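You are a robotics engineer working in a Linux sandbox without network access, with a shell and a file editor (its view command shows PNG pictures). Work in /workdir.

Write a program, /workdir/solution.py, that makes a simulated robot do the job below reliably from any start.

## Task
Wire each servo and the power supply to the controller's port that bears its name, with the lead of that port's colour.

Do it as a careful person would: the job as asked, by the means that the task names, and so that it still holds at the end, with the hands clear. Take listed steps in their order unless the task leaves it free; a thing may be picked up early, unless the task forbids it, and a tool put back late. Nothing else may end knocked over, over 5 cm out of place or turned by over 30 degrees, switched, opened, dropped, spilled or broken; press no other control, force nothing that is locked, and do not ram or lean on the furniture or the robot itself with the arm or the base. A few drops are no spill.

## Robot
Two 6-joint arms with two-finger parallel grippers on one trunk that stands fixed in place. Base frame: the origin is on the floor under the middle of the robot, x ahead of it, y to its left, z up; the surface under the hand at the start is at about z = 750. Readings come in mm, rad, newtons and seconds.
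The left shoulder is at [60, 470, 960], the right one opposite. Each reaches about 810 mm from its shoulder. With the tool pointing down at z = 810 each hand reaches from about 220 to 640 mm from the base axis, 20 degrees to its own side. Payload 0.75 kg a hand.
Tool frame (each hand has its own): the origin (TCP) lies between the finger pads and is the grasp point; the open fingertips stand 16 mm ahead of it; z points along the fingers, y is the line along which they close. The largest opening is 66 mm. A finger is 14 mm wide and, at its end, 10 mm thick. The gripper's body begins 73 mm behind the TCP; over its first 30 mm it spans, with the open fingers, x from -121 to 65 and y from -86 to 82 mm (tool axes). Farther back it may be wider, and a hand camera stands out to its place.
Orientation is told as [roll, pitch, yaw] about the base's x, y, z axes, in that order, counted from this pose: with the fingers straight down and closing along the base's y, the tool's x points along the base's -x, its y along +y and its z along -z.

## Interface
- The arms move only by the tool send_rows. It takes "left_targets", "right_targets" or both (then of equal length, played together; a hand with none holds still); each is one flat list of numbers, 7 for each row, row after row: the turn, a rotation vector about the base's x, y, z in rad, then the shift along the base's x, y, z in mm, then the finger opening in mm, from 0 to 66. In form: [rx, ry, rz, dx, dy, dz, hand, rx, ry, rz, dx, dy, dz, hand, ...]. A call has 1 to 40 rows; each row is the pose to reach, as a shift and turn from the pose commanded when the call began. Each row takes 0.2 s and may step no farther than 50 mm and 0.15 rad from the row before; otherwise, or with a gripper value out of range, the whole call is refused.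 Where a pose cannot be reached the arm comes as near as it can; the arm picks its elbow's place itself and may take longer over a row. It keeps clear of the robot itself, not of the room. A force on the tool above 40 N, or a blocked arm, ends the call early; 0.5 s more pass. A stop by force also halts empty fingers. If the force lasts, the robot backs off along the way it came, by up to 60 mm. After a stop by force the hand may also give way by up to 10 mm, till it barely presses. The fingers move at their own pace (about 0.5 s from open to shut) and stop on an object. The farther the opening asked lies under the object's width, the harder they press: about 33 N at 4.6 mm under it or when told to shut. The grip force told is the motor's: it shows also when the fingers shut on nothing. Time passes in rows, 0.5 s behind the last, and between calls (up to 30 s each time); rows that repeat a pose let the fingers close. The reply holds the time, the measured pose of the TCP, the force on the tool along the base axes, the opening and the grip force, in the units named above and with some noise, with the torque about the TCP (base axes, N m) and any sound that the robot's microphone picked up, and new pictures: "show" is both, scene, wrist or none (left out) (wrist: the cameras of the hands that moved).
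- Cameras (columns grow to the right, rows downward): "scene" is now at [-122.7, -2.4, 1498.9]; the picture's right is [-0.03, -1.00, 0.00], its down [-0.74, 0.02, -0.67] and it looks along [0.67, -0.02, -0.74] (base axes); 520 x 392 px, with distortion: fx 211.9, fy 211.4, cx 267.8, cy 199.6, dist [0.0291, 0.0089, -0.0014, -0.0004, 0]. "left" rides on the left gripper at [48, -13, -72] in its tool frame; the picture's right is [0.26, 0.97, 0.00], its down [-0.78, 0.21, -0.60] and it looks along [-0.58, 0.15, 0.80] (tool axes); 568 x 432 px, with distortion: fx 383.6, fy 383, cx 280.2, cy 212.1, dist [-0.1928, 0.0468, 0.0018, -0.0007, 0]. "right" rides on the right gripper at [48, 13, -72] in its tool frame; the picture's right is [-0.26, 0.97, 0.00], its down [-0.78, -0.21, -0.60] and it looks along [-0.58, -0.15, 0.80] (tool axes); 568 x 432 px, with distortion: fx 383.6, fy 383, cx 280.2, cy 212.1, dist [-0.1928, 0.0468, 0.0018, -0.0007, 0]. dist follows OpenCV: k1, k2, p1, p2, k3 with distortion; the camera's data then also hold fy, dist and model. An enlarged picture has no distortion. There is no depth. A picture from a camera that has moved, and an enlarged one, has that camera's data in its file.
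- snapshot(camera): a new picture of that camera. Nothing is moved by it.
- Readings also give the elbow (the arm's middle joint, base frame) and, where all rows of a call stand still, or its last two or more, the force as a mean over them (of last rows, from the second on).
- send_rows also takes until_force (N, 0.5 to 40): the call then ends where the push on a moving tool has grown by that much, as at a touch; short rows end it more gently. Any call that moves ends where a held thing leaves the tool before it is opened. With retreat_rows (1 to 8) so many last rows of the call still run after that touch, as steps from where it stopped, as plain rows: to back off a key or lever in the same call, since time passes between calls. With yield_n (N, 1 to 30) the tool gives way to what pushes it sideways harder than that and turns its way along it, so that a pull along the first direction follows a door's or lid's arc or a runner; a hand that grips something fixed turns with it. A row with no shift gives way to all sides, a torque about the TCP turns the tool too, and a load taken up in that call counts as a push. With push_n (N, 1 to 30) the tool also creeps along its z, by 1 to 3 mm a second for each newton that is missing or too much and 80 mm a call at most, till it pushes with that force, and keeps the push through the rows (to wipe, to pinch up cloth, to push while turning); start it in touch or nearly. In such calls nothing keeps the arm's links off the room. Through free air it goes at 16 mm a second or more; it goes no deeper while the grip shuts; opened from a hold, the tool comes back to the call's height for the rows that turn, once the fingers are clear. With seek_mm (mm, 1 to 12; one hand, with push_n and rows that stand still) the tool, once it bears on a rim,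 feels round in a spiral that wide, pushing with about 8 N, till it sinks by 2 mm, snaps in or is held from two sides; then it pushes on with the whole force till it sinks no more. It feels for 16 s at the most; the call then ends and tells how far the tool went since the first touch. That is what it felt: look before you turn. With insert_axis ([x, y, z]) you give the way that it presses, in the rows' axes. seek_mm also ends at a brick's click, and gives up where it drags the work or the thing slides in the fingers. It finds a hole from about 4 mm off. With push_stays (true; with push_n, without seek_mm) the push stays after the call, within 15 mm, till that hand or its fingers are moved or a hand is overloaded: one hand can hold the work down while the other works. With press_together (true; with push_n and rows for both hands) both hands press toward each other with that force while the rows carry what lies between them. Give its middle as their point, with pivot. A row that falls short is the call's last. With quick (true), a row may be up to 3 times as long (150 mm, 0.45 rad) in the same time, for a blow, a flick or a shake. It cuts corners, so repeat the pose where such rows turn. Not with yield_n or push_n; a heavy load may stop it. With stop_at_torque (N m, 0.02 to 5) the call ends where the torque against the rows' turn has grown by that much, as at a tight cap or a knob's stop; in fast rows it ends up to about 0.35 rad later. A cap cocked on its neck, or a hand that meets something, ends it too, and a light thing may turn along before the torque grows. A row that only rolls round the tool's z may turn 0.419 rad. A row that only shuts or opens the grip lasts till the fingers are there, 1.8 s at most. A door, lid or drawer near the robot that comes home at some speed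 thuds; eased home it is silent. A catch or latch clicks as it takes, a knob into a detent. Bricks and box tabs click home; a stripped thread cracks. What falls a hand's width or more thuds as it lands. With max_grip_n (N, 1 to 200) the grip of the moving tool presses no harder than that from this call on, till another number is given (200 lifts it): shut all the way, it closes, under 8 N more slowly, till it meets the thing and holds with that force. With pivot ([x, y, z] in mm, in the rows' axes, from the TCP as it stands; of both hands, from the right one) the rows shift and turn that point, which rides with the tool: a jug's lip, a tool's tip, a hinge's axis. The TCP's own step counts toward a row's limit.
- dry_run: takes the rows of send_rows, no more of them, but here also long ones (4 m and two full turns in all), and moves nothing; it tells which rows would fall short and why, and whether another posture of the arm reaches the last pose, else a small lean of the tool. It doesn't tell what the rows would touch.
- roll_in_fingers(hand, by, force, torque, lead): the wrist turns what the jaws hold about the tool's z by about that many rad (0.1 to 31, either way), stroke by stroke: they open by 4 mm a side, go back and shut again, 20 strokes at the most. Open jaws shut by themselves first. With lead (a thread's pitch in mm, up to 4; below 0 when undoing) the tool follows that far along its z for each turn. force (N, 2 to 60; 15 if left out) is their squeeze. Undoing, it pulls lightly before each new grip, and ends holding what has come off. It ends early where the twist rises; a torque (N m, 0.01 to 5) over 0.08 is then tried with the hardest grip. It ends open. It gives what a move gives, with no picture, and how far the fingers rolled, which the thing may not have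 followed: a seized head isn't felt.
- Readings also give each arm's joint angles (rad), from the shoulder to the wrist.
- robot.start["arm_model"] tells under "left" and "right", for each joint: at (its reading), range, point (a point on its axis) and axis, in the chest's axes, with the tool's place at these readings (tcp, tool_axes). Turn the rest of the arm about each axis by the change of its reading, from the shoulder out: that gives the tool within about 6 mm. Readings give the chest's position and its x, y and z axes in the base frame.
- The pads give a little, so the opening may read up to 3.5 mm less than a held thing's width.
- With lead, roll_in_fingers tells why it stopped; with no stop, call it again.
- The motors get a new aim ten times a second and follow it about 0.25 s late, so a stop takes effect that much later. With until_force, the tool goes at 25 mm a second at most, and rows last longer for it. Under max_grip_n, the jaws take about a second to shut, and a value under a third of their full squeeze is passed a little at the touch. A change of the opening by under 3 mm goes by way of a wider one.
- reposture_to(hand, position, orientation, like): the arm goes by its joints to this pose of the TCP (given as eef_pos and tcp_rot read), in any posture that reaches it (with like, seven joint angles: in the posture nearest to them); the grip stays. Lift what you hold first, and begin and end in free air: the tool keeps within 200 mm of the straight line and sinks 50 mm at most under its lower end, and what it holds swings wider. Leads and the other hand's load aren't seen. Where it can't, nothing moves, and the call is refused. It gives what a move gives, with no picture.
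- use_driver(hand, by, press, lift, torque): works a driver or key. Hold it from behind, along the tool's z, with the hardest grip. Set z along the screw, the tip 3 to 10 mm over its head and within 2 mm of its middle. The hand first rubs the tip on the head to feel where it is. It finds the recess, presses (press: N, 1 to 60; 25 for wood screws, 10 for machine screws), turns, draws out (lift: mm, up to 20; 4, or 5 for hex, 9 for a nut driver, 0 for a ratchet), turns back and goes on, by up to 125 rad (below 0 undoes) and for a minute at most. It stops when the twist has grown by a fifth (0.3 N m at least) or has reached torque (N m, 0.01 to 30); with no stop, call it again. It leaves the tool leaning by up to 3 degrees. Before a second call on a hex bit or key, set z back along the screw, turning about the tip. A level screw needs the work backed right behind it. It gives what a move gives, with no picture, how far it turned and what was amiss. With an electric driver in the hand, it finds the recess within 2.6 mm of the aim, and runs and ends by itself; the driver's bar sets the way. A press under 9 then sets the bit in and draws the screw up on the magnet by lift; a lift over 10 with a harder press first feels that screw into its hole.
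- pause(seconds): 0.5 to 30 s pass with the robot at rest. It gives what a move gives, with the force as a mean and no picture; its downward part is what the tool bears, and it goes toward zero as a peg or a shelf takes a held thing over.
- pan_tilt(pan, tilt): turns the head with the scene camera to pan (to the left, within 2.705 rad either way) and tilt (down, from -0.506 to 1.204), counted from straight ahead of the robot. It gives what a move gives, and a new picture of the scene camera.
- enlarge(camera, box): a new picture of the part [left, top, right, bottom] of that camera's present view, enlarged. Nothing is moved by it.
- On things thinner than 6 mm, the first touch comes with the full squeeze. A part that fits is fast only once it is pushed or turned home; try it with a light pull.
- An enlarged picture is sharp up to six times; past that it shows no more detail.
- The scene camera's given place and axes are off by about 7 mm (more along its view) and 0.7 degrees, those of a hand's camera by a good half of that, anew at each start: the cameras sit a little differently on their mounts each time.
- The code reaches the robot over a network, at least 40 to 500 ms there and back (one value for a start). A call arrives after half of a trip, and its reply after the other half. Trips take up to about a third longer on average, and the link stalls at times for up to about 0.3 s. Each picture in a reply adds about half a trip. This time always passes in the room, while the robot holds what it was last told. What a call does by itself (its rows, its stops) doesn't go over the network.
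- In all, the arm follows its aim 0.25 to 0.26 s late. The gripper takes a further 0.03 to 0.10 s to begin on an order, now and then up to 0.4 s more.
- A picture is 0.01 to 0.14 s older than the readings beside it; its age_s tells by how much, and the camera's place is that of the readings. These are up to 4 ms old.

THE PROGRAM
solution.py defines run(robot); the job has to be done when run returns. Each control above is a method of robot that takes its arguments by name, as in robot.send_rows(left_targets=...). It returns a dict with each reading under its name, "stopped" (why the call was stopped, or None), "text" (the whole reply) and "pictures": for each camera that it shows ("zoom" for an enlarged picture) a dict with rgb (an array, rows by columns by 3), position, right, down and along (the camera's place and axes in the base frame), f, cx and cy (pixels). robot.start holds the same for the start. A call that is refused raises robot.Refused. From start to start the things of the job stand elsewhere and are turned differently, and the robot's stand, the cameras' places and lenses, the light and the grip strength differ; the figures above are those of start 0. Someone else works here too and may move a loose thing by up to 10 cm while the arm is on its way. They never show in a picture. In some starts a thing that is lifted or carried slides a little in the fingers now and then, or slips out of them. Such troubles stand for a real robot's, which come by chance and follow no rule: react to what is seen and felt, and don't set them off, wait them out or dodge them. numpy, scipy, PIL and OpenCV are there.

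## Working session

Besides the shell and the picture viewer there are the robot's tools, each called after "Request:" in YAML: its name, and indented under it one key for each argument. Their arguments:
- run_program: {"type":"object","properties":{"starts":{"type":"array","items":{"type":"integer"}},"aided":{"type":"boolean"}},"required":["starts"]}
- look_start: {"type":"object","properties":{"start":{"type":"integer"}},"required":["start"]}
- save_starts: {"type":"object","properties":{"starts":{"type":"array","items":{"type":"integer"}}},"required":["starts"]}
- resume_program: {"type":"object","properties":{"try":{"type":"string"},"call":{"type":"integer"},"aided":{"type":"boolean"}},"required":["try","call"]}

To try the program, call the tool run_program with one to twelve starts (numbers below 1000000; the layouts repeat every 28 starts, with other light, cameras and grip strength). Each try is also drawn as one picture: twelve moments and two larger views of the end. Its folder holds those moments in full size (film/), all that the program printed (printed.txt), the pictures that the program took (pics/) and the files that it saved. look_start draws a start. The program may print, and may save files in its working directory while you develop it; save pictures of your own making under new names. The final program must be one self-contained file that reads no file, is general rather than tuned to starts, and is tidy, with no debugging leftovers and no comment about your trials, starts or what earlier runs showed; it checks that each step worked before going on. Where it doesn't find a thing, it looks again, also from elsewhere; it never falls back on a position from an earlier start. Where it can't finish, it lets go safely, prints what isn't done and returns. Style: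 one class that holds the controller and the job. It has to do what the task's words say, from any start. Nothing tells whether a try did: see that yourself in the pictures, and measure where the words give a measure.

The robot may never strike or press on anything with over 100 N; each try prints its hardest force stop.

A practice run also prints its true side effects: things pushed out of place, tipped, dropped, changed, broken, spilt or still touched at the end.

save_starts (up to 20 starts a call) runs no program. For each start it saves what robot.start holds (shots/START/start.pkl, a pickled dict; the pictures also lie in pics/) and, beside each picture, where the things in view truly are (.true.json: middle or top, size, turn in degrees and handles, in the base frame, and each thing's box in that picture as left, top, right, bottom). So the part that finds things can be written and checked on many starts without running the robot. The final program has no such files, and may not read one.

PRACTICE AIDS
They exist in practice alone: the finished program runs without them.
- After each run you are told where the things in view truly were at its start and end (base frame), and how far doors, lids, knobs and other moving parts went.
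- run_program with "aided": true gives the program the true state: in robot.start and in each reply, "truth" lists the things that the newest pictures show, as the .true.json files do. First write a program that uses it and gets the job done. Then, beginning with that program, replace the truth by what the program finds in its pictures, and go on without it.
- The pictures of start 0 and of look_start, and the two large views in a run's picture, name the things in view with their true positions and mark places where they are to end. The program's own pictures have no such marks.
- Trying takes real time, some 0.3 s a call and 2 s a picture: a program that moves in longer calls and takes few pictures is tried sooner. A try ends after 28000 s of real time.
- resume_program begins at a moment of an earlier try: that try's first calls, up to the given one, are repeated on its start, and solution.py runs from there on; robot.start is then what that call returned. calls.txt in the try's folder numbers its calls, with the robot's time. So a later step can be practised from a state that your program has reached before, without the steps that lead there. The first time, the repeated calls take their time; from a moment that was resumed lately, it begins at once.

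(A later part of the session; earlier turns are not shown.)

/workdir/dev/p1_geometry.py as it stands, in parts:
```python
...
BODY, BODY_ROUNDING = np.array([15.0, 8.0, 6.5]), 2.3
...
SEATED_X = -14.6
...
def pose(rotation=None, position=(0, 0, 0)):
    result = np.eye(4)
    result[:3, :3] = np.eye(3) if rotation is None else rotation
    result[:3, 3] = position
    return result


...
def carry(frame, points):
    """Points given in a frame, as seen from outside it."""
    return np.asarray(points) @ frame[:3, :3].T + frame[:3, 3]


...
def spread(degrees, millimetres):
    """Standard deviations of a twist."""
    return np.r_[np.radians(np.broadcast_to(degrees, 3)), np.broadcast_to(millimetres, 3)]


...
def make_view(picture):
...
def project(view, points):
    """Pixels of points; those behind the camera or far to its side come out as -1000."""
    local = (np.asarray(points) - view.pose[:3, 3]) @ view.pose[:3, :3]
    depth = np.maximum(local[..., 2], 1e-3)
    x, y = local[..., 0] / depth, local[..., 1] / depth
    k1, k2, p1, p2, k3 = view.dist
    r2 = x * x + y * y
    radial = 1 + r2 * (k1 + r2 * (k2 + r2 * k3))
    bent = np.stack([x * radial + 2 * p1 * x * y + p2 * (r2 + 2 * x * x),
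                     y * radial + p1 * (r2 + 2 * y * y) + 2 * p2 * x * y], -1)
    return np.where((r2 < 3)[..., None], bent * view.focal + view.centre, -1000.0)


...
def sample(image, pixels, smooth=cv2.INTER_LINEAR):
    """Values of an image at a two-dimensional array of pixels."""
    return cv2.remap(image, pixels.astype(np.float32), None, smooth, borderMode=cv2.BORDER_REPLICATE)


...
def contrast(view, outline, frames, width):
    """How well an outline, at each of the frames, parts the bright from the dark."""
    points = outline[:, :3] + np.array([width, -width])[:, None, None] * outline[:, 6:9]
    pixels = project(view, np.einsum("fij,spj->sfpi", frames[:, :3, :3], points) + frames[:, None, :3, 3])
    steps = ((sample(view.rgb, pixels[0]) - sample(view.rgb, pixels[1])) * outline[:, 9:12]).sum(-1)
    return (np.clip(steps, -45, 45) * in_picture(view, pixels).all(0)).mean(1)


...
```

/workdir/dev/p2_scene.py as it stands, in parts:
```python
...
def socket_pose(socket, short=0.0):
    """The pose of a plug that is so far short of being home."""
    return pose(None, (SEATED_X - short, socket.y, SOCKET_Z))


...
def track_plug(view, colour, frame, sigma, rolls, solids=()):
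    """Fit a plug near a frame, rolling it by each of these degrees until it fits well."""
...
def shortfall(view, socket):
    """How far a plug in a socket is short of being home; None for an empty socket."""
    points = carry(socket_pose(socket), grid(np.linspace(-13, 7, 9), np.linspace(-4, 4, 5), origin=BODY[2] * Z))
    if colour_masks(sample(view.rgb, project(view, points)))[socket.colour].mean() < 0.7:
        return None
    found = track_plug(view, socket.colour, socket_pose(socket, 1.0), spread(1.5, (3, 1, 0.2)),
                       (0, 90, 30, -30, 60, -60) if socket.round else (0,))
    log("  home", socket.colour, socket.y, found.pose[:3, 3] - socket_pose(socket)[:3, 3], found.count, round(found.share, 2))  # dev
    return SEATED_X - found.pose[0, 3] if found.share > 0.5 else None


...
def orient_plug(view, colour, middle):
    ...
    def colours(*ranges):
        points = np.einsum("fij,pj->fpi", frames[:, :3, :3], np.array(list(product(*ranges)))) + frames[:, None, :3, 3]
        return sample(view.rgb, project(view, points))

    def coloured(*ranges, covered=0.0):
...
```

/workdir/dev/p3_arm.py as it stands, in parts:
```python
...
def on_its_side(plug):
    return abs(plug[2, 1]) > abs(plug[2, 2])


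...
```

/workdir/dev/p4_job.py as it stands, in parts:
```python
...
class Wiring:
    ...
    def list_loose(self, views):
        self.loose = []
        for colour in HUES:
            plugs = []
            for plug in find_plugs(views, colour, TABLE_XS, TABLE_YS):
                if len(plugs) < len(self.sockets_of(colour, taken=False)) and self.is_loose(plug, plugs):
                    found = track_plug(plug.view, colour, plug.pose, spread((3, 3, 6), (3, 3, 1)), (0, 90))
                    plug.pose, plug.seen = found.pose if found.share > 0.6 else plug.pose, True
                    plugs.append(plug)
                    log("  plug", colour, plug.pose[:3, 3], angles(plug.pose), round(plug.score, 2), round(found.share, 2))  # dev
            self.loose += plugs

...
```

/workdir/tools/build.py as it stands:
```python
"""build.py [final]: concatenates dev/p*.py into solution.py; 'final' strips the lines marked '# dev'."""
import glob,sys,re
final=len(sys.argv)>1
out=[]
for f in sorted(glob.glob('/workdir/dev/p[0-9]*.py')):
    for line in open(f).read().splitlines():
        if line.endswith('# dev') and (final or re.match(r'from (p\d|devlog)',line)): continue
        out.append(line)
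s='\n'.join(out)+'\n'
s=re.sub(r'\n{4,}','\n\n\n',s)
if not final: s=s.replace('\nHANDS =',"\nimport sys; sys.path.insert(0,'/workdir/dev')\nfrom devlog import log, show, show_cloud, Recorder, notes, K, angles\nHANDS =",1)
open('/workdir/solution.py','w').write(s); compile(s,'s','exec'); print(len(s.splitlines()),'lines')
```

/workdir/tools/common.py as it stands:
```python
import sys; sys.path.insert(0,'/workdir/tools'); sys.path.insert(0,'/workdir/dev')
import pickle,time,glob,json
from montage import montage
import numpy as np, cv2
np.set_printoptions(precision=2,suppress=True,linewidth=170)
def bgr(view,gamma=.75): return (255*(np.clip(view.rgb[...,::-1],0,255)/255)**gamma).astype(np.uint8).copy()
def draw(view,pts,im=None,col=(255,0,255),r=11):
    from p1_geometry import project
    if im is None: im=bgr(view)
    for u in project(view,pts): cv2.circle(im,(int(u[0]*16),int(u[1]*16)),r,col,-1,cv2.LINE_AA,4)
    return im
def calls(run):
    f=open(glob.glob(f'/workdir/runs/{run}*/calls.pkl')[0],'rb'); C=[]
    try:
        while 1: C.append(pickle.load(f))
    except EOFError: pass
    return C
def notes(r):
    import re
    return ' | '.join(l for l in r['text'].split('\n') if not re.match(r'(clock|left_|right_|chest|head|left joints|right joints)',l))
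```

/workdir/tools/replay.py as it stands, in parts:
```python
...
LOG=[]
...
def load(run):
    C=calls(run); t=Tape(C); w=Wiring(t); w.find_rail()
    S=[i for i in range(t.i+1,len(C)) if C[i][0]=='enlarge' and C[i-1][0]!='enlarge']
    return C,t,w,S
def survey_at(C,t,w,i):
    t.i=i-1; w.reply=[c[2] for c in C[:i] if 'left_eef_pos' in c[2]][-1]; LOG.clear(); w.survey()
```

```bash
cd /workdir && cat tools/t15.py tools/replay.py tools/dbg.py; ls runs
```

```text
from replay import *
np.set_printoptions(precision=0,suppress=True)
for run in sys.argv[1:]:
    C,t,w,S=load(run)
    for i in S:
        t0=time.time(); survey_at(C,t,w,i); t1=time.time()
        odd=[l for l in LOG if 'plug' in l and ('hidden' in l or float(l.split()[-1])<.8 or float(l.split()[-2])<2.6 or abs(float(l.split('[')[2].split()[0]))>20)]
        miss=8-len(w.loose)-sum(s.taken for s in w.sockets)
        if odd or miss: print(run,i,'missing',miss,'%.1fs'%(t1-t0),*[o.replace('  ',' ') for o in odd])
"""Helpers that rebuild a Wiring object at a survey of a recorded run."""
from common import *
import devlog
devlog.S['quiet']=True
LOG=[]
def _log(*a): LOG.append(' '.join(str(round(float(x),2) if isinstance(x,(float,np.floating)) else x) for x in a))
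devlog.log=_log; devlog.show=lambda *a,**k:None; devlog.show_cloud=lambda *a,**k:None
from p4_job import *
class Tape:
    Refused=Exception
    def __init__(s,C): s.C=C; s.start=C[0][2]; s.i=0
    def nxt(s,kind):
        s.i+=1
        while s.C[s.i][0]!=kind: s.i+=1
        return s.C[s.i][2]
    def pan_tilt(s,**k): return s.nxt('pan_tilt')
    def enlarge(s,**k):
        if s.C[s.i+1:s.i+2] and s.C[s.i+1][0]=='enlarge': return s.nxt('enlarge')
        return s.C[s.i][2]
    def dry_run(s,**k): return dict(text='')
def load(run):
    C=calls(run); t=Tape(C); w=Wiring(t); w.find_rail()
    S=[i for i in range(t.i+1,len(C)) if C[i][0]=='enlarge' and C[i-1][0]!='enlarge']
    return C,t,w,S
def survey_at(C,t,w,i):
    t.i=i-1; w.reply=[c[2] for c in C[:i] if 'left_eef_pos' in c[2]][-1]; LOG.clear(); w.survey()
"""dbg.py run from to [cols scale] [tag]: montage of the debug pictures between two calls."""
from common import *
run,a,b=sys.argv[1],int(sys.argv[2]),int(sys.argv[3]); cols=int(sys.argv[4]) if len(sys.argv)>4 else 4; sc=float(sys.argv[5]) if len(sys.argv)>5 else .7
tags=sys.argv[6].split(',') if len(sys.argv)>6 else ['']
F=sorted(glob.glob(f'/workdir/runs/{run}*/dbg/*.jpg'),key=lambda f:(int(f.split('/')[-1].split('_')[0]),f))
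F=[f for f in F if a<=int(f.split('/')[-1].split('_')[0])<=b and any(t in f for t in tags)]
print(len(F)); montage([cv2.imread(f) for f in F[:24]],'/workdir/view/m.png',cols,sc)
002_start1
004_start0
005_start0
006_start0
007_start0
008_start0
009_start0
010_start0
011_start0
012_start0
013_start0
014_start1
014_start2
014_start3
014_start4
```

```bash
cd /workdir && python3 - <<'E'
import re
p='dev/p4_job.py'; s=open(p).read()
s=s.replace("""                    found = track_plug(plug.view, colour, plug.pose, spread((3, 3, 6), (3, 3, 1)), (0, 90))
                    plug.pose, plug.seen = found.pose if found.share > 0.6 else plug.pose, True
""","""                    found = track_plug(plug.view, colour, plug.pose, spread((3, 3, 6), (3, 3, 1)), (0, 90))
                    if found.share > (0.9 if on_its_side(found.pose) else 0.6):
                        plug.pose = found.pose
                    plug.seen = True
""")
open(p,'w').write(s)
E
cd tools && cat > t16.py <<'E'
from replay import *
import cProfile,pstats
C,t,w,S=load('012')
print(S)
i=[k for k in S if k>=630][0]
pr=cProfile.Profile(); pr.enable(); survey_at(C,t,w,i); pr.disable()
print('\n'.join(LOG))
pstats.Stats(pr).sort_stats('cumtime').print_stats(18)
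views=[make_view(C[i+k][2]['pictures']['zoom']) for k in range(3)]
cv2.imwrite('/workdir/view/m.png',cv2.resize(views[1].rgb[...,::-1],None,fx=1.5,fy=1.5))
E
python3 t16.py 2>&1 | cut -c1-170
```

```text
[ WARN:0@12.336] global loadsave.cpp:1063 imwrite_ Unsupported depth image for selected encoder is fallbacked to CV_8U.
[44, 112, 167, 231, 288, 348, 405, 456, 512, 562, 613, 636, 695, 729, 752, 788, 835]
  home blue -63.0 [-1.2  1.5 -0. ] 21 0.27
  home yellow -21.0 [-1.   1.5 -0. ] 78 1.0
  home red 21.0 [-0.1  0.1  0. ] 78 1.0
  home green 63.0 [-0.3  0.2 -0. ] 78 1.0
  home yellow -279.6 [0.3 0.1 0. ] 78 1.0
  home green -175.2 [ 0.   0.7 -0. ] 78 1.0
  plug red [-110.1  307.     6.4] [-0.5  0.3 71.2] 2.82 1.0
  plug blue [-61.3 298.4   5.9] [ 0.6  1.6 17.3] 2.83 0.79
  plug blue [ 15.7 -62.    6.4] [  0.5   0.4 169. ] 2.55 0.88
         202992 function calls (202954 primitive calls) in 8.559 seconds

   Ordered by: cumulative time
   List reduced from 309 to 18 due to restriction <18>

   ncalls  tottime  percall  cumtime  percall filename:lineno(function)
        1    0.000    0.000    8.559    8.559 /workdir/tools/replay.py:25(survey_at)
        1    0.001    0.001    8.559    8.559 /workdir/dev/p4_job.py:161(survey)
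        9    0.000    0.000    6.443    0.716 /workdir/dev/p2_scene.py:96(track_plug)
       11    0.000    0.000    6.442    0.586 /workdir/dev/p2_scene.py:89(track)
       11    0.117    0.011    6.036    0.549 /workdir/dev/p1_geometry.py:293(search)
       99    0.381    0.004    5.852    0.059 /workdir/dev/p1_geometry.py:285(contrast)
        1    0.000    0.000    4.771    4.771 /workdir/dev/p4_job.py:176(list_loose)
        8    0.000    0.000    3.445    0.431 /workdir/dev/p2_scene.py:109(shortfall)
      183    3.067    0.017    3.067    0.017 {built-in method numpy._core._multiarray_umath.c_einsum}
      938    2.575    0.003    2.662    0.003 /workdir/dev/p1_geometry.py:167(project)
        4    0.008    0.002    1.765    0.441 /workdir/dev/p2_scene.py:120(find_plugs)
        6    0.213    0.035    1.477    0.246 /workdir/dev/p1_geometry.py:190(mosaic)
     5634    0.840    0.000    0.840    0.000 {method 'reduce' of 'numpy.ufunc' objects}
      506    0.003    0.000    0.422    0.001 /workdir/dev/p1_geometry.py:185(sample)
      165    0.141    0.001    0.421    0.003 /workdir/dev/p1_geometry.py:180(in_picture)
       14    0.006    0.000    0.390    0.028 /workdir/dev/p2_scene.py:132(orient_plug)
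       11    0.020    0.002    0.382    0.035 /workdir/dev/p1_geometry.py:344(fit)
```

View /workdir/view/m.png

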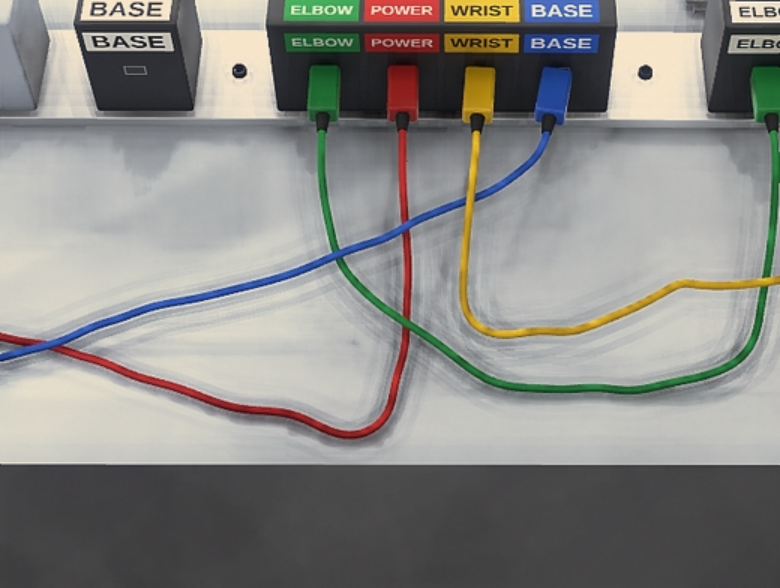

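```bash
cd /workdir && python3 - <<'E'
p='dev/p1_geometry.py'; s=open(p).read()
s=s.replace("""    pixels = project(view, np.einsum("fij,spj->sfpi", frames[:, :3, :3], points) + frames[:, None, :3, 3])
""","""    pixels = project(view, carry(frames, points[:, None]))
""")
s=s.replace('''    """Points given in a frame, as seen from outside it."""
    return np.asarray(points) @ frame[:3, :3].T + frame[:3, 3]
''','''    """Points given in a frame, or in each of a stack of frames, as seen from outside it."""
    return np.asarray(points) @ frame[..., :3, :3].swapaxes(-1, -2) + frame[..., :3, 3][(..., *[None] * (frame.ndim - 2), slice(None))]
''')
s=s.replace('''    return np.asarray(points) @ frame[..., :3, :3].swapaxes(-1, -2) + frame[..., :3, 3][(..., *[None] * (frame.ndim - 2), slice(None))]
''','''    origin = frame[:3, 3] if frame.ndim == 2 else frame[:, None, :3, 3]
    return np.asarray(points) @ frame[..., :3, :3].swapaxes(-1, -2) + origin
''')
s=s.replace('''    local = (np.asarray(points) - view.pose[:3, 3]) @ view.pose[:3, :3]
    depth = np.maximum(local[..., 2], 1e-3)
    x, y = local[..., 0] / depth, local[..., 1] / depth
    k1, k2, p1, p2, k3 = view.dist
    r2 = x * x + y * y
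    radial = 1 + r2 * (k1 + r2 * (k2 + r2 * k3))
    bent = np.stack([x * radial + 2 * p1 * x * y + p2 * (r2 + 2 * x * x),
                     y * radial + p1 * (r2 + 2 * y * y) + 2 * p2 * x * y], -1)
    return np.where((r2 < 3)[..., None], bent * view.focal + view.centre, -1000.0)
''','''    x, y, depth = np.tensordot(view.pose[:3, :3], np.asarray(points) - view.pose[:3, 3], (0, -1))
    x, y = x / np.maximum(depth, 1e-3), y / np.maximum(depth, 1e-3)
    r2 = x * x + y * y
    if view.dist.any():
        k1, k2, p1, p2, k3 = view.dist
        radial = 1 + r2 * (k1 + r2 * (k2 + r2 * k3))
        x, y = x * radial + 2 * p1 * x * y + p2 * (r2 + 2 * x * x), y * radial + p1 * (r2 + 2 * y * y) + 2 * p2 * x * y
    return np.stack([np.where(r2 < 3, bent * focal + centre, -1000.0)
                     for bent, focal, centre in zip((x, y), view.focal, view.centre)], -1)
''')
open(p,'w').write(s)
p='dev/p2_scene.py'; s=open(p).read()
s=s.replace('''        points = np.einsum("fij,pj->fpi", frames[:, :3, :3], np.array(list(product(*ranges)))) + frames[:, None, :3, 3]
        return sample(view.rgb, project(view, points))
''','''        return sample(view.rgb, project(view, carry(frames, list(product(*ranges)))))
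''')
s=s.replace('''    found = track_plug(view, socket.colour, socket_pose(socket, 1.0), spread(1.5, (3, 1, 0.2)),
''','''    found = track_plug(view, socket.colour, socket_pose(socket, 1.0), spread((2, 1.5, 4), (3, 1.5, 0.2)),
''')
s=s.replace("""    return SEATED_X - found.pose[0, 3] if found.share > 0.5 else None""","""    nose = carry(found.pose, BODY[0] * X) - carry(socket_pose(socket), BODY[0] * X)
    return -nose[0] if found.share > 0.5 and abs(nose[1]) < 3 else None""")
open(p,'w').write(s)
E
cd tools; python3 t16.py 2>&1 | cut -c1-170 | head -24
```

```text
[ WARN:0@7.738] global loadsave.cpp:1063 imwrite_ Unsupported depth image for selected encoder is fallbacked to CV_8U.
[44, 112, 167, 231, 288, 348, 405, 456, 512, 562, 613, 636, 695, 729, 752, 788, 835]
  home blue -63.0 [-1.4  3.8 -0. ] 78 1.0
  home yellow -21.0 [-1.   1.5 -0. ] 78 1.0
  home red 21.0 [-0.1  0.1  0. ] 78 1.0
  home green 63.0 [-0.3  0.2 -0. ] 78 1.0
  home yellow -279.6 [0.3 0.1 0. ] 78 1.0
  home green -175.2 [ 0.   0.7 -0. ] 78 1.0
  plug red [-110.1  307.     6.4] [-0.5  0.3 71.2] 2.82 1.0
  plug blue [-61.3 298.4   5.9] [ 0.6  1.6 17.3] 2.83 0.79
         192420 function calls (192388 primitive calls) in 4.432 seconds

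   Ordered by: cumulative time
   List reduced from 314 to 18 due to restriction <18>

   ncalls  tottime  percall  cumtime  percall filename:lineno(function)
        1    0.000    0.000    4.432    4.432 /workdir/tools/replay.py:25(survey_at)
        1    0.001    0.001    4.432    4.432 /workdir/dev/p4_job.py:161(survey)
        8    0.000    0.000    2.591    0.324 /workdir/dev/p2_scene.py:96(track_plug)
        9    0.000    0.000    2.591    0.288 /workdir/dev/p2_scene.py:89(track)
        1    0.000    0.000    2.329    2.329 /workdir/dev/p4_job.py:176(list_loose)
        9    0.090    0.010    2.256    0.251 /workdir/dev/p1_geometry.py:294(search)
       81    0.106    0.001    2.110    0.026 /workdir/dev/p1_geometry.py:286(contrast)
        8    0.000    0.000    1.782    0.223 /workdir/dev/p2_scene.py:109(shortfall)
```

```bash
cd /workdir && python3 tools/build.py
```

```text
1454 lines
```

Request:
run_program:
  starts: [4]

```text
start 4: the program ran to its end; ended at 986 s after 480 calls; force stops 0; side effects: none; picture: runs/015_start4/film.png
truly, at the start (base frame, mm): green lead middle [354.0, -80.0, 753.0]; green plug middle [336.0, 154.0, 756.0], turned 5.0 degrees; green plug middle [373.0, -314.0, 756.0], turned -175.0 degrees; red lead middle [372.0, 36.0, 753.0]; red plug middle [360.0, 270.0, 756.0], turned 3.0 degrees; red plug middle [383.0, -199.0, 756.0], turned -177.0 degrees; yellow lead middle [304.0, 80.0, 753.0]; yellow plug middle [298.0, 314.0, 756.0], turned 2.0 degrees; yellow plug middle [311.0, -155.0, 756.0], turned -178.0 degrees; blue lead middle [274.0, -132.0, 753.0]; blue plug middle [283.0, 102.0, 756.0], turned -2.0 degrees; blue plug middle [265.0, -367.0, 756.0], turned 178.0 degrees; small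 canvas panel middle [633.0, -288.0, 755.0], turned -92.0 degrees; small canvas panel middle [635.0, -285.0, 752.0], turned -88.0 degrees; fat round brush middle [620.0, -65.0, 754.0], turned -1.0 degrees
truly, at the end (base frame, mm): green lead middle [306.0, -118.0, 770.0]; green plug middle [408.0, 22.0, 796.0], turned -89.0 degrees; green plug middle [408.0, -215.0, 796.0], turned -89.0 degrees; red lead middle [313.0, 88.0, 771.0]; red plug middle [409.0, 235.0, 796.0], turned -90.0 degrees; red plug middle [409.0, -19.0, 796.0], turned -89.0 degrees; yellow lead middle [322.0, -155.0, 777.0]; yellow plug middle [408.0, -61.0, 796.0], turned -92.0 degrees; yellow plug middle [408.0, -320.0, 796.0], turned -90.0 degrees; blue lead middle [298.0, 11.0, 771.0]; blue plug middle [408.0, 125.0, 796.0], turned -90.0 degrees; blue plug middle [408.0, -103.0, 796.0], turned -90.0 degrees; small canvas panel middle [633.0, -288.0, 755.0], turned -92.0 degrees
All leads are plugged in.
steps 9 failed 0 short: [-0.3, 0.2, -0.3, -0.1, -0.4, 0.2, 0.2, -0.0]
```

```bash
cd /workdir; python3 tools/sum.py 015
```

```text
== 015_start4 All leads are plugged in. steps 9 failed 0 short: [-0.3, 0.2, -0.3, -0.1, -0.4, 0.2, 0.2, -0.0]
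[51] conn R g-50,-274>-175 (18,8,0,1) 0.9 snap
[93] conn L y-126,355>-21 (33,0,0,1) 1.9 [124]NOSNAP snap
[168] conn L g-90,164>63 (18,0,0,1) 0.0 snap
[212] conn L b-141,143>165 (18,0,0,1) 0.4 snap
[259] conn L r-63,311>275 (13,-8,-15,0) 1.5 => conn L (18,-8,-15,0) 1.4 snap
[306] conn R r-56,-94>21 (18,8,0,1) 0.8 snap
[359] conn R b-172,-202>-63 (18,-8,0,1) 0.8 snap
[405] drag R y-122,-114>-280 (0,0,0,'pinch') 3.6[-18.4  51.8   0. ] w=2.3
[434] conn R y-114,-97>-280 (18,0,0,1) 0.7 snap
```

Request:
run_program:
  starts: [3,5,7]

```text
start 3: the program ran to its end; ended at 2272 s after 1240 calls; force stops 1, the hardest at 40 N; side effects: none; picture: runs/016_start3/film.png
truly, at the start (base frame, mm): green lead middle [456.0, -17.0, 753.0]; green plug middle [447.0, 217.0, 756.0], turned 2.0 degrees; green plug middle [464.0, -251.0, 756.0], turned -178.0 degrees; red lead middle [475.0, 72.0, 753.0]; red plug middle [466.0, 307.0, 756.0], turned 2.0 degrees; red plug middle [481.0, -162.0, 756.0], turned -180.0 degrees; yellow lead middle [498.0, -71.0, 753.0]; yellow plug middle [494.0, 163.0, 756.0], turned 0.0 degrees; yellow plug middle [497.0, -306.0, 756.0], turned 178.0 degrees; blue lead middle [408.0, -134.0, 753.0]; blue plug middle [360.0, 95.0, 756.0], turned 12.0 degrees; blue plug middle [456.0, -364.0, 756.0], turned -168.0 degrees
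truly, at the end (base frame, mm): green lead middle [409.0, -88.0, 769.0]; green plug middle [508.0, 23.0, 796.0], turned -91.0 degrees; green plug middle [508.0, -215.0, 796.0], turned -90.0 degrees; red lead middle [424.0, 72.0, 774.0]; red plug middle [509.0, 234.0, 796.0], turned -88.0 degrees; red plug middle [509.0, -20.0, 796.0], turned -89.0 degrees; yellow lead middle [411.0, -175.0, 771.0]; yellow plug middle [508.0, -61.0, 796.0], turned -91.0 degrees; yellow plug middle [508.0, -320.0, 796.0], turned -90.0 degrees; blue lead middle [364.0, -218.0, 759.0]; blue plug middle [508.0, -104.0, 796.0], turned -86.0 degrees
truly, parts that move: top drawer cabinet drawer slides from 0 (shut) to 455 (open) mm: 0 at the start, 0 to 0 on the way, 0 at the end
the fingers did not shut on the blue cable alone; looking again
the fingers did not shut on the blue cable alone; looking again
the fingers did not shut on the blue cable alone; looking again
the fingers did not shut on the blue cable alone; looking again
the fingers did not shut on the blue cable alone; looking again
the fingers did not shut on the blue cable alone; looking again
the fingers did not shut on the blue cable alone; looking again
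the fingers did not shut on the blue cable alone; looking again
the fingers did not shut on the blue cable alone; looking again
the fingers did not shut on the blue cable alone; looking again
the fingers did not shut on the blue cable alone; looking again
the fingers did not shut on the blue cable alone; looking again
the fingers did not shut on the blue cable alone; looking again
the fingers did not shut on the blue cable alone; looking again
the fingers did not shut on the blue cable alone; looking again
the fingers did not shut on the blue cable alone; looking again
the fingers did not shut on the blue cable alone; looking again
the fingers did not shut on the blue cable alone; looking again
the fingers did not shut on the blue cable alone; looking again
the fingers did not shut on the blue cable alone; looking again
the fingers did not shut on the blue cable alone; looking again
the fingers did not shut on the blue cable alone; looking again
the fingers did not shut on the blue cable alone; looking again
the fingers did not shut on the blue cable alone; looking again
Not done: the blue lead at its device
steps 36 failed 24 short: [0.4, 0.1, 0.2, 0.0, None, -0.0, 0.5, 0.3]

start 5: the program ran to its end; ended at 1447 s after 985 calls; force stops 1, the hardest at 40 N; side effects: none; picture: runs/016_start5/film.png
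truly, at the start (base frame, mm): green lead middle [416.0, -125.0, 753.0]; green plug middle [396.0, 108.0, 756.0], turned 5.0 degrees; green plug middle [436.0, -359.0, 756.0], turned -175.0 degrees; red lead middle [443.0, 18.0, 753.0]; red plug middle [441.0, 253.0, 756.0], turned 0.0 degrees; red plug middle [444.0, -217.0, 756.0], turned -180.0 degrees; yellow lead middle [343.0, 31.0, 753.0]; yellow plug middle [326.0, 265.0, 756.0], turned 4.0 degrees; yellow plug middle [360.0, -203.0, 756.0], turned -176.0 degrees; blue lead middle [299.0, -140.0, 753.0]; blue plug middle [301.0, 94.0, 756.0], turned -1.0 degrees; blue plug middle [296.0, -375.0, 756.0], turned 179.0 degrees; liner brush middle [665.0, 0.0, 753.0], turned 3.0 degrees; flat brush middle [670.0, 65.0, 754.0], turned -2.0 degrees
truly, at the end (base frame, mm): green lead middle [350.0, -98.0, 769.0]; green plug middle [458.0, 23.0, 796.0], turned -90.0 degrees; green plug middle [458.0, -215.0, 796.0], turned -90.0 degrees; red lead middle [363.0, 83.0, 771.0]; red plug middle [459.0, 235.0, 796.0], turned -89.0 degrees; red plug middle [459.0, -20.0, 796.0], turned -89.0 degrees; yellow lead middle [371.0, -156.0, 777.0]; yellow plug middle [458.0, -60.0, 796.0], turned -92.0 degrees; yellow plug middle [458.0, -320.0, 796.0], turned -90.0 degrees; blue lead middle [347.0, 8.0, 771.0]; blue plug middle [458.0, 125.0, 796.0], turned -90.0 degrees; blue plug middle [458.0, -103.0, 795.0], turned -89.0 degrees
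truly, parts that move: top drawer cabinet drawer slides from 0 (shut) to 455 (open) mm: 0 at the start, 0 to 0 on the way, 0 at the end
the red plug did not go in; looking again
the fingers did not shut on the yellow cable alone; looking again
the hand did not get where it was sent; looking again
All leads are plugged in.
steps 18 failed 3 short: [0.6, 0.2, -0.1, 0.2, -0.1, 0.3, -0.3, -0.0]

start 7: the program ran to its end; ended at 913 s after 523 calls; force stops 1, the hardest at 40 N; side effects: none; picture: runs/016_start7/film.png
truly, at the start (base frame, mm): green lead middle [418.0, 86.0, 753.0]; green plug middle [434.0, 320.0, 756.0], turned -4.0 degrees; green plug middle [401.0, -148.0, 756.0], turned 176.0 degrees; red lead middle [487.0, 207.0, 753.0]; red plug middle [488.0, 442.0, 756.0], turned 0.0 degrees; red plug middle [486.0, -27.0, 756.0], turned 180.0 degrees; yellow lead middle [383.0, 163.0, 754.0]; yellow plug middle [349.0, 395.0, 756.0], turned 8.0 degrees; yellow plug middle [430.0, -67.0, 757.0], turned -165.0 degrees; blue lead middle [351.0, 60.0, 753.0]; blue plug middle [331.0, 292.0, 756.0], turned 11.0 degrees; blue plug middle [350.0, -174.0, 756.0], turned 179.0 degrees
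truly, at the end (base frame, mm): green lead middle [399.0, 53.0, 770.0]; green plug middle [508.0, 173.0, 796.0], turned -90.0 degrees; green plug middle [508.0, -65.0, 796.0], turned -90.0 degrees; red lead middle [411.0, 238.0, 771.0]; red plug middle [508.0, 385.0, 796.0], turned -89.0 degrees; red plug middle [509.0, 131.0, 796.0], turned -89.0 degrees; yellow lead middle [419.0, -8.0, 777.0]; yellow plug middle [508.0, 91.0, 796.0], turned -96.0 degrees; yellow plug middle [508.0, -170.0, 796.0], turned -90.0 degrees; blue lead middle [397.0, 158.0, 771.0]; blue plug middle [508.0, 275.0, 796.0], turned -90.0 degrees; blue plug middle [508.0, 47.0, 796.0], turned -90.0 degrees
truly, parts that move: top drawer cabinet drawer slides from 0 (shut) to 455 (open) mm: 0 at the start, 0 to 0 on the way, 0 at the end
All leads are plugged in.
steps 10 failed 0 short: [-0.1, 0.9, -0.1, -0.0, -0.3, 0.4, 0.6, 0.3]
```

```bash
cd /workdir; python3 tools/sum.py 016 | cut -c1-260 | awk 'NR<24 || NR>36'
```

```text
== 016_start3 Not done: the blue lead at its device steps 36 failed 24 short: [0.4, 0.1, 0.2, 0.0, None, -0.0, 0.5, 0.3]
 [35]fingers0.67
[53] conn R r-42,-122>21 (23,8,15,0,hi) 3.4 snap
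[108] conn R b-67,-324>-63 (18,8,0,1) 0.8 snap
[160] conn L r-52,328>276 (13,-8,0,-3) 1.2 snap HIDDEN blue
[208] conn R y-27,-266>-280 (23,8,45,0,hi) 5.2 snap HIDDEN blue
[258] conn R y-47,107>-21 (33,-8,-15,0) 2.1 snap HIDDEN blue
[313] conn R g-97,-220>-175 (18,0,0,1) 0.3 snap HIDDEN blue
[363] drag L g-89,121>63 (0,0,0,'pinch') 5.5[ -2.4 -54.9   0. ] w=2.1 HIDDEN blue
[397] conn L g-66,174>63 (23,0,-15,0) 1.9 => conn L (23,-8,0,1) 2.0 snap HIDDEN blue
[451] drag R b-275,-32>166 (0,0,0,'pinch') 6.4[109.6  -9.6   0. ] w=0.0 [463]!! the fingers did not shut on the blue cable alone HIDDEN blue
[476] drag R b-295,-29>166 (15,0,0,'pinch') 7.8[110.  -0.   0.] w=0.1 [489]!! the fingers did not shut on the blue cable alone HIDDEN blue
[502] drag R b-255,-35>166 (0,0,0,'pinch') 9.2[ 84.3 -70.7   0. ] w=0.2 [520]!! the fingers did not shut on the blue cable alone HIDDEN blue
[533] drag R b-235,-42>166 (0,0,0,'pinch') 10.6[ 65.5 -45.9   0. ] w=0.1 [546]!! the fingers did not shut on the blue cable alone HIDDEN blue
[559] drag R b-275,-32>166 (15,0,0,'pinch') 11.8[109.6  -9.6   0. ] w=0.1 [574]!! the fingers did not shut on the blue cable alone HIDDEN blue
[587] drag R b-295,-29>166 (30,0,0,'pinch') 13.2[106.3 -28.5   0. ] w=0.0 [600]!! the fingers did not shut on the blue cable alone HIDDEN blue
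[613] drag R b-216,-48>166 (0,0,0,'pinch') 14.3[53.1 14.2  0. ] w=2.5 HIDDEN blue
[657] drag R b-290,-95>166 (15,0,0,'pinch') 13.8[109.6  -9.6   0. ] w=0.0 [669]!! the fingers did not shut on the blue cable alone HIDDEN blue
[682] drag R b-261,-105>166 (0,0,0,'pinch') 15.0[ 95.3 -55.    0. ] w=0.0 [694]!! the fingers did not shut on the blue cable alone HIDDEN blue
[707] drag R b-241,-110>166 (0,0,0,'pinch') 16.4[ 77.8 -77.8   0. ] w=0.0 [721]!! the fingers did not shut on the blue cable alone HIDDEN blue
[734] drag R b-221,-114>166 (0,0,0,'pinch') 17.5[106.3  28.5   0. ] w=2.5 HIDDEN blue
[765] drag R b-268,-103>166 (15,0,0,'pinch') 19.1[ 95.3 -55.    0. ] w=0.0 [779]!! the fingers did not shut on the blue cable alone HIDDEN blue
[792] drag R b-287,-96>166 (30,0,0,'pinch') 20.1[109.6  -9.6   0. ] w=0.0 [806]!! the fingers did not shut on the blue cable alone HIDDEN blue
[1192] drag R b-255,-214>166 (15,0,0,'pinch') 34.3[103.4 -37.6   0. ] w=0.0 [1204]!! the fingers did not shut on the blue cable alone HIDDEN blue
[1217] drag R b-235,-221>166 (15,0,0,'pinch') 35.7[ 95.3 -55.    0. ] w=0.0 [1229]!! the fingers did not shut on the blue cable alone HIDDEN blue
== 016_start5 All leads are plugged in. steps 18 failed 3 short: [0.6, 0.2, -0.1, 0.2, -0.1, 0.3, -0.3, -0.0]
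[52] conn R g-37,-320>-176 (13,8,0,-3,hi) 2.8 => conn R (33,8,30,0) 3.0 snap
[103] move L y-148,306>-21 (12,0,0,1) 3.1 lay[-120. 279. 8.5] [ 0. 0. 63.5]
[134] move L y-123,281>-21 (24,0,0,1) 4.2 lay[-120. 249.8 8.5] [ 0. 0. 61.4]
[164] move L y-123,250>-21 (24,0,0,1) 5.2 lay[-120. 217.8 8.5] [ 0. 0. 63.3]
[194] conn R y-122,216>-21 (33,0,0,1) 1.4 => conn R (33,0,0,-3) 1.6 snap
[241] conn L g-73,136>63 (23,0,0,1) 0.2 snap
[286] conn L b-173,135>165 (18,0,0,1) 0.2 snap
[332] conn L r-32,294>275 (33,-8,-45,0) 4.5 snap [373]<heard: pop> snap [391]<heard: pop> snap [409]<heard: pop> [411]!! the red plug did not go in lay[-75. 274.5 8.5] [-0.5 0. 31.1]
[427] conn L r-68,277>275 (18,0,0,1) 0.1 snap
[470] conn R r-47,-100>21 (18,0,15,0) 0.9 => conn R (23,0,15,0) 0.8 snap
[517] conn R b-194,-204>-63 (18,0,0,1) 0.3 snap
[558] move R y-89,-256>-280 (24,0,0,1) 6.2 w=11.9 lay[-120. -270. 8.5] [41.8 0. -5.5]
[595] conn R y-135,-297>-280 (18,0,0,1) 0.8 => move R (24,0,0,1) 7.2 w=11.8 lay[-105. -258.7 8.5] [139.5 0. 2.3]
[656] drag R y-145,-248>-280 (0,0,0,'pinch') 8.7[ 0.9 55.   0. ] [668]<stopped in row 1 (right hand): the force on the tool passed its limit > w=12.1 [670]!! the fingers did not shut on the yellow cable alone
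[679] move R y-110,-278>-280 (34,0,0,1) 9.5 w=12.0 lay[ -75. -268.3 8.5] [138.2 0. 58.5] [751]<right hand out of reach, approached as far as the arm can: row 7 (row > [751]!! the hand did not get where it was sent lay[-120. -284.1 8.5] [42.2 0. 0.8]
[865] drag R y-152,-269>-280 (-15,0,0,'pinch') 10.9[32.2 44.6  0. ] => drag R (15,0,0,'pinch') 10.7[33.1 43.9  0. ] w=2.5
[901] drag R y-126,-220>-280 (0,0,0,'pinch') 11.4[-4.  34.8  0. ] w=2.6
[943] conn R y-107,-225>-280 (18,0,0,1) 0.7 snap
== 016_start7 All leads are plugged in. steps 10 failed 0 short: [-0.1, 0.9, -0.1, -0.0, -0.3, 0.4, 0.6, 0.3]
[53] conn R g-122,-259>-176 (18,0,0,1) 0.5 snap [85]<stopped in row 2 (right hand): the force on the tool passed its limit >
[97] conn L y-175,286>-21 (18,0,0,1) 0.0 snap
[139] conn L g-92,174>63 (18,0,0,1) 0.0 snap
[181] conn L b-193,183>165 (13,0,0,-3) 0.4 snap
[225] drag L r-33,289>275 (30,0,-50,'pinch') 6.1[-63.9 -89.5   0. ] w=2.1
[254] conn L r-84,250>275 (13,0,0,-3) 0.8 snap
[297] conn L r-52,-103>21 (18,8,0,1) 0.8 snap
[342] conn L b-180,-215>-63 (28,0,0,1) 0.3 snap
[396] drag L y-192,-75>-281 (0,0,0,'pinch') 5.6[-22.5 107.7   0. ] w=2.0
[482] conn R y-150,-105>-281 (18,8,0,1,hi) 2.4 snap
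```

```bash
cd /workdir/tools && python3 dbg.py 016_start3 40 480 3 0.62 survey
```

```text
10
```

View /workdir/view/m.png

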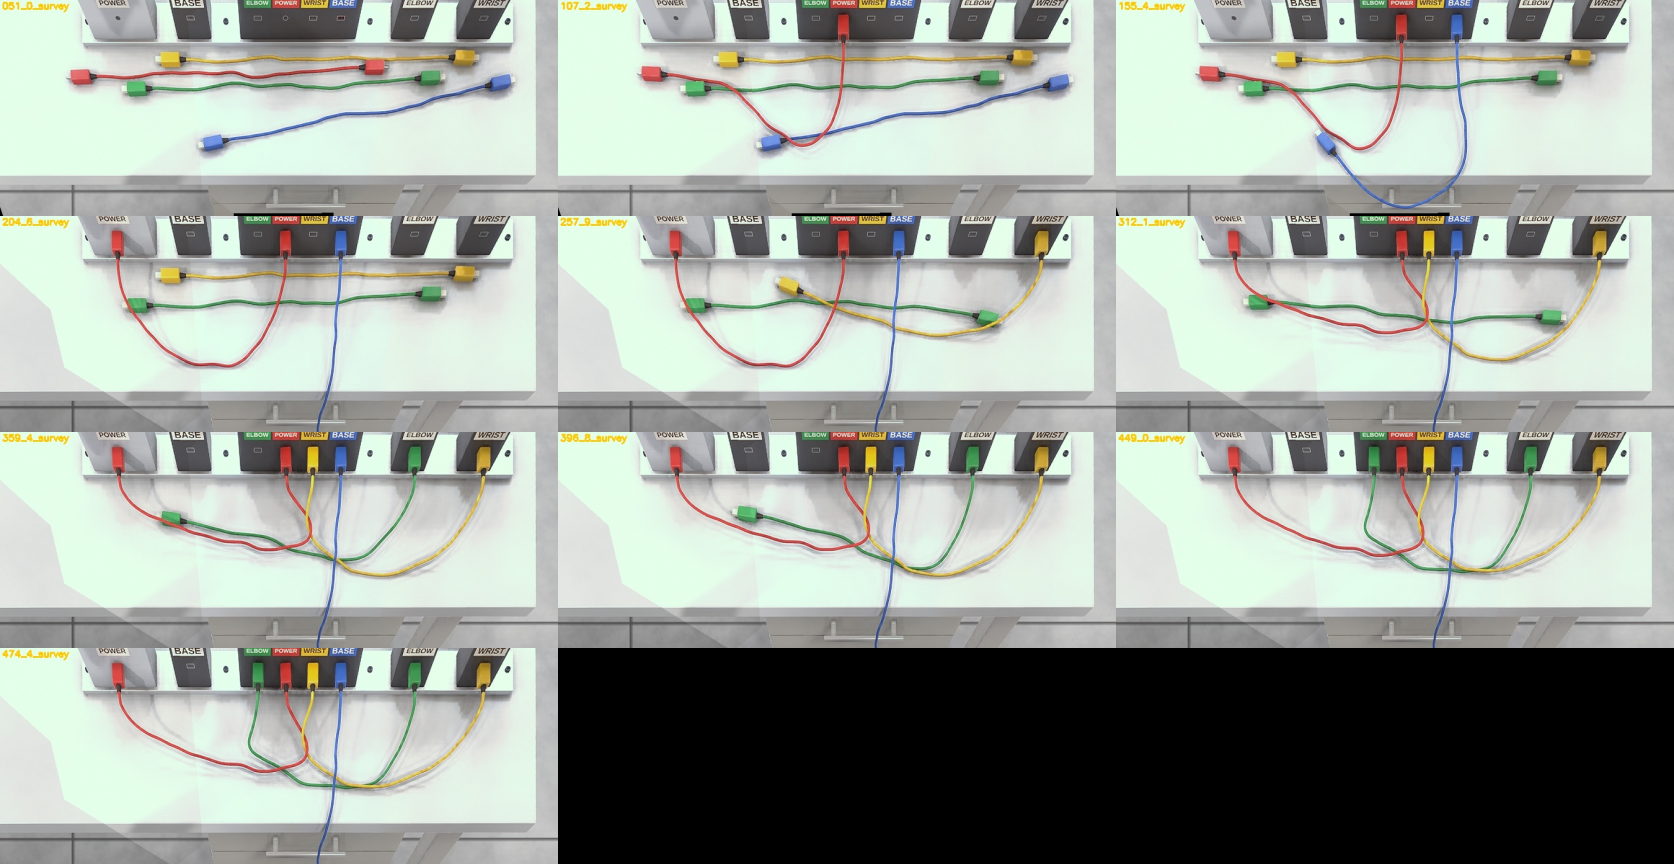

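```bash
cd /workdir/tools && python3 dbg.py 016_start5 40 990 3 0.62 survey
```

```text
19
```

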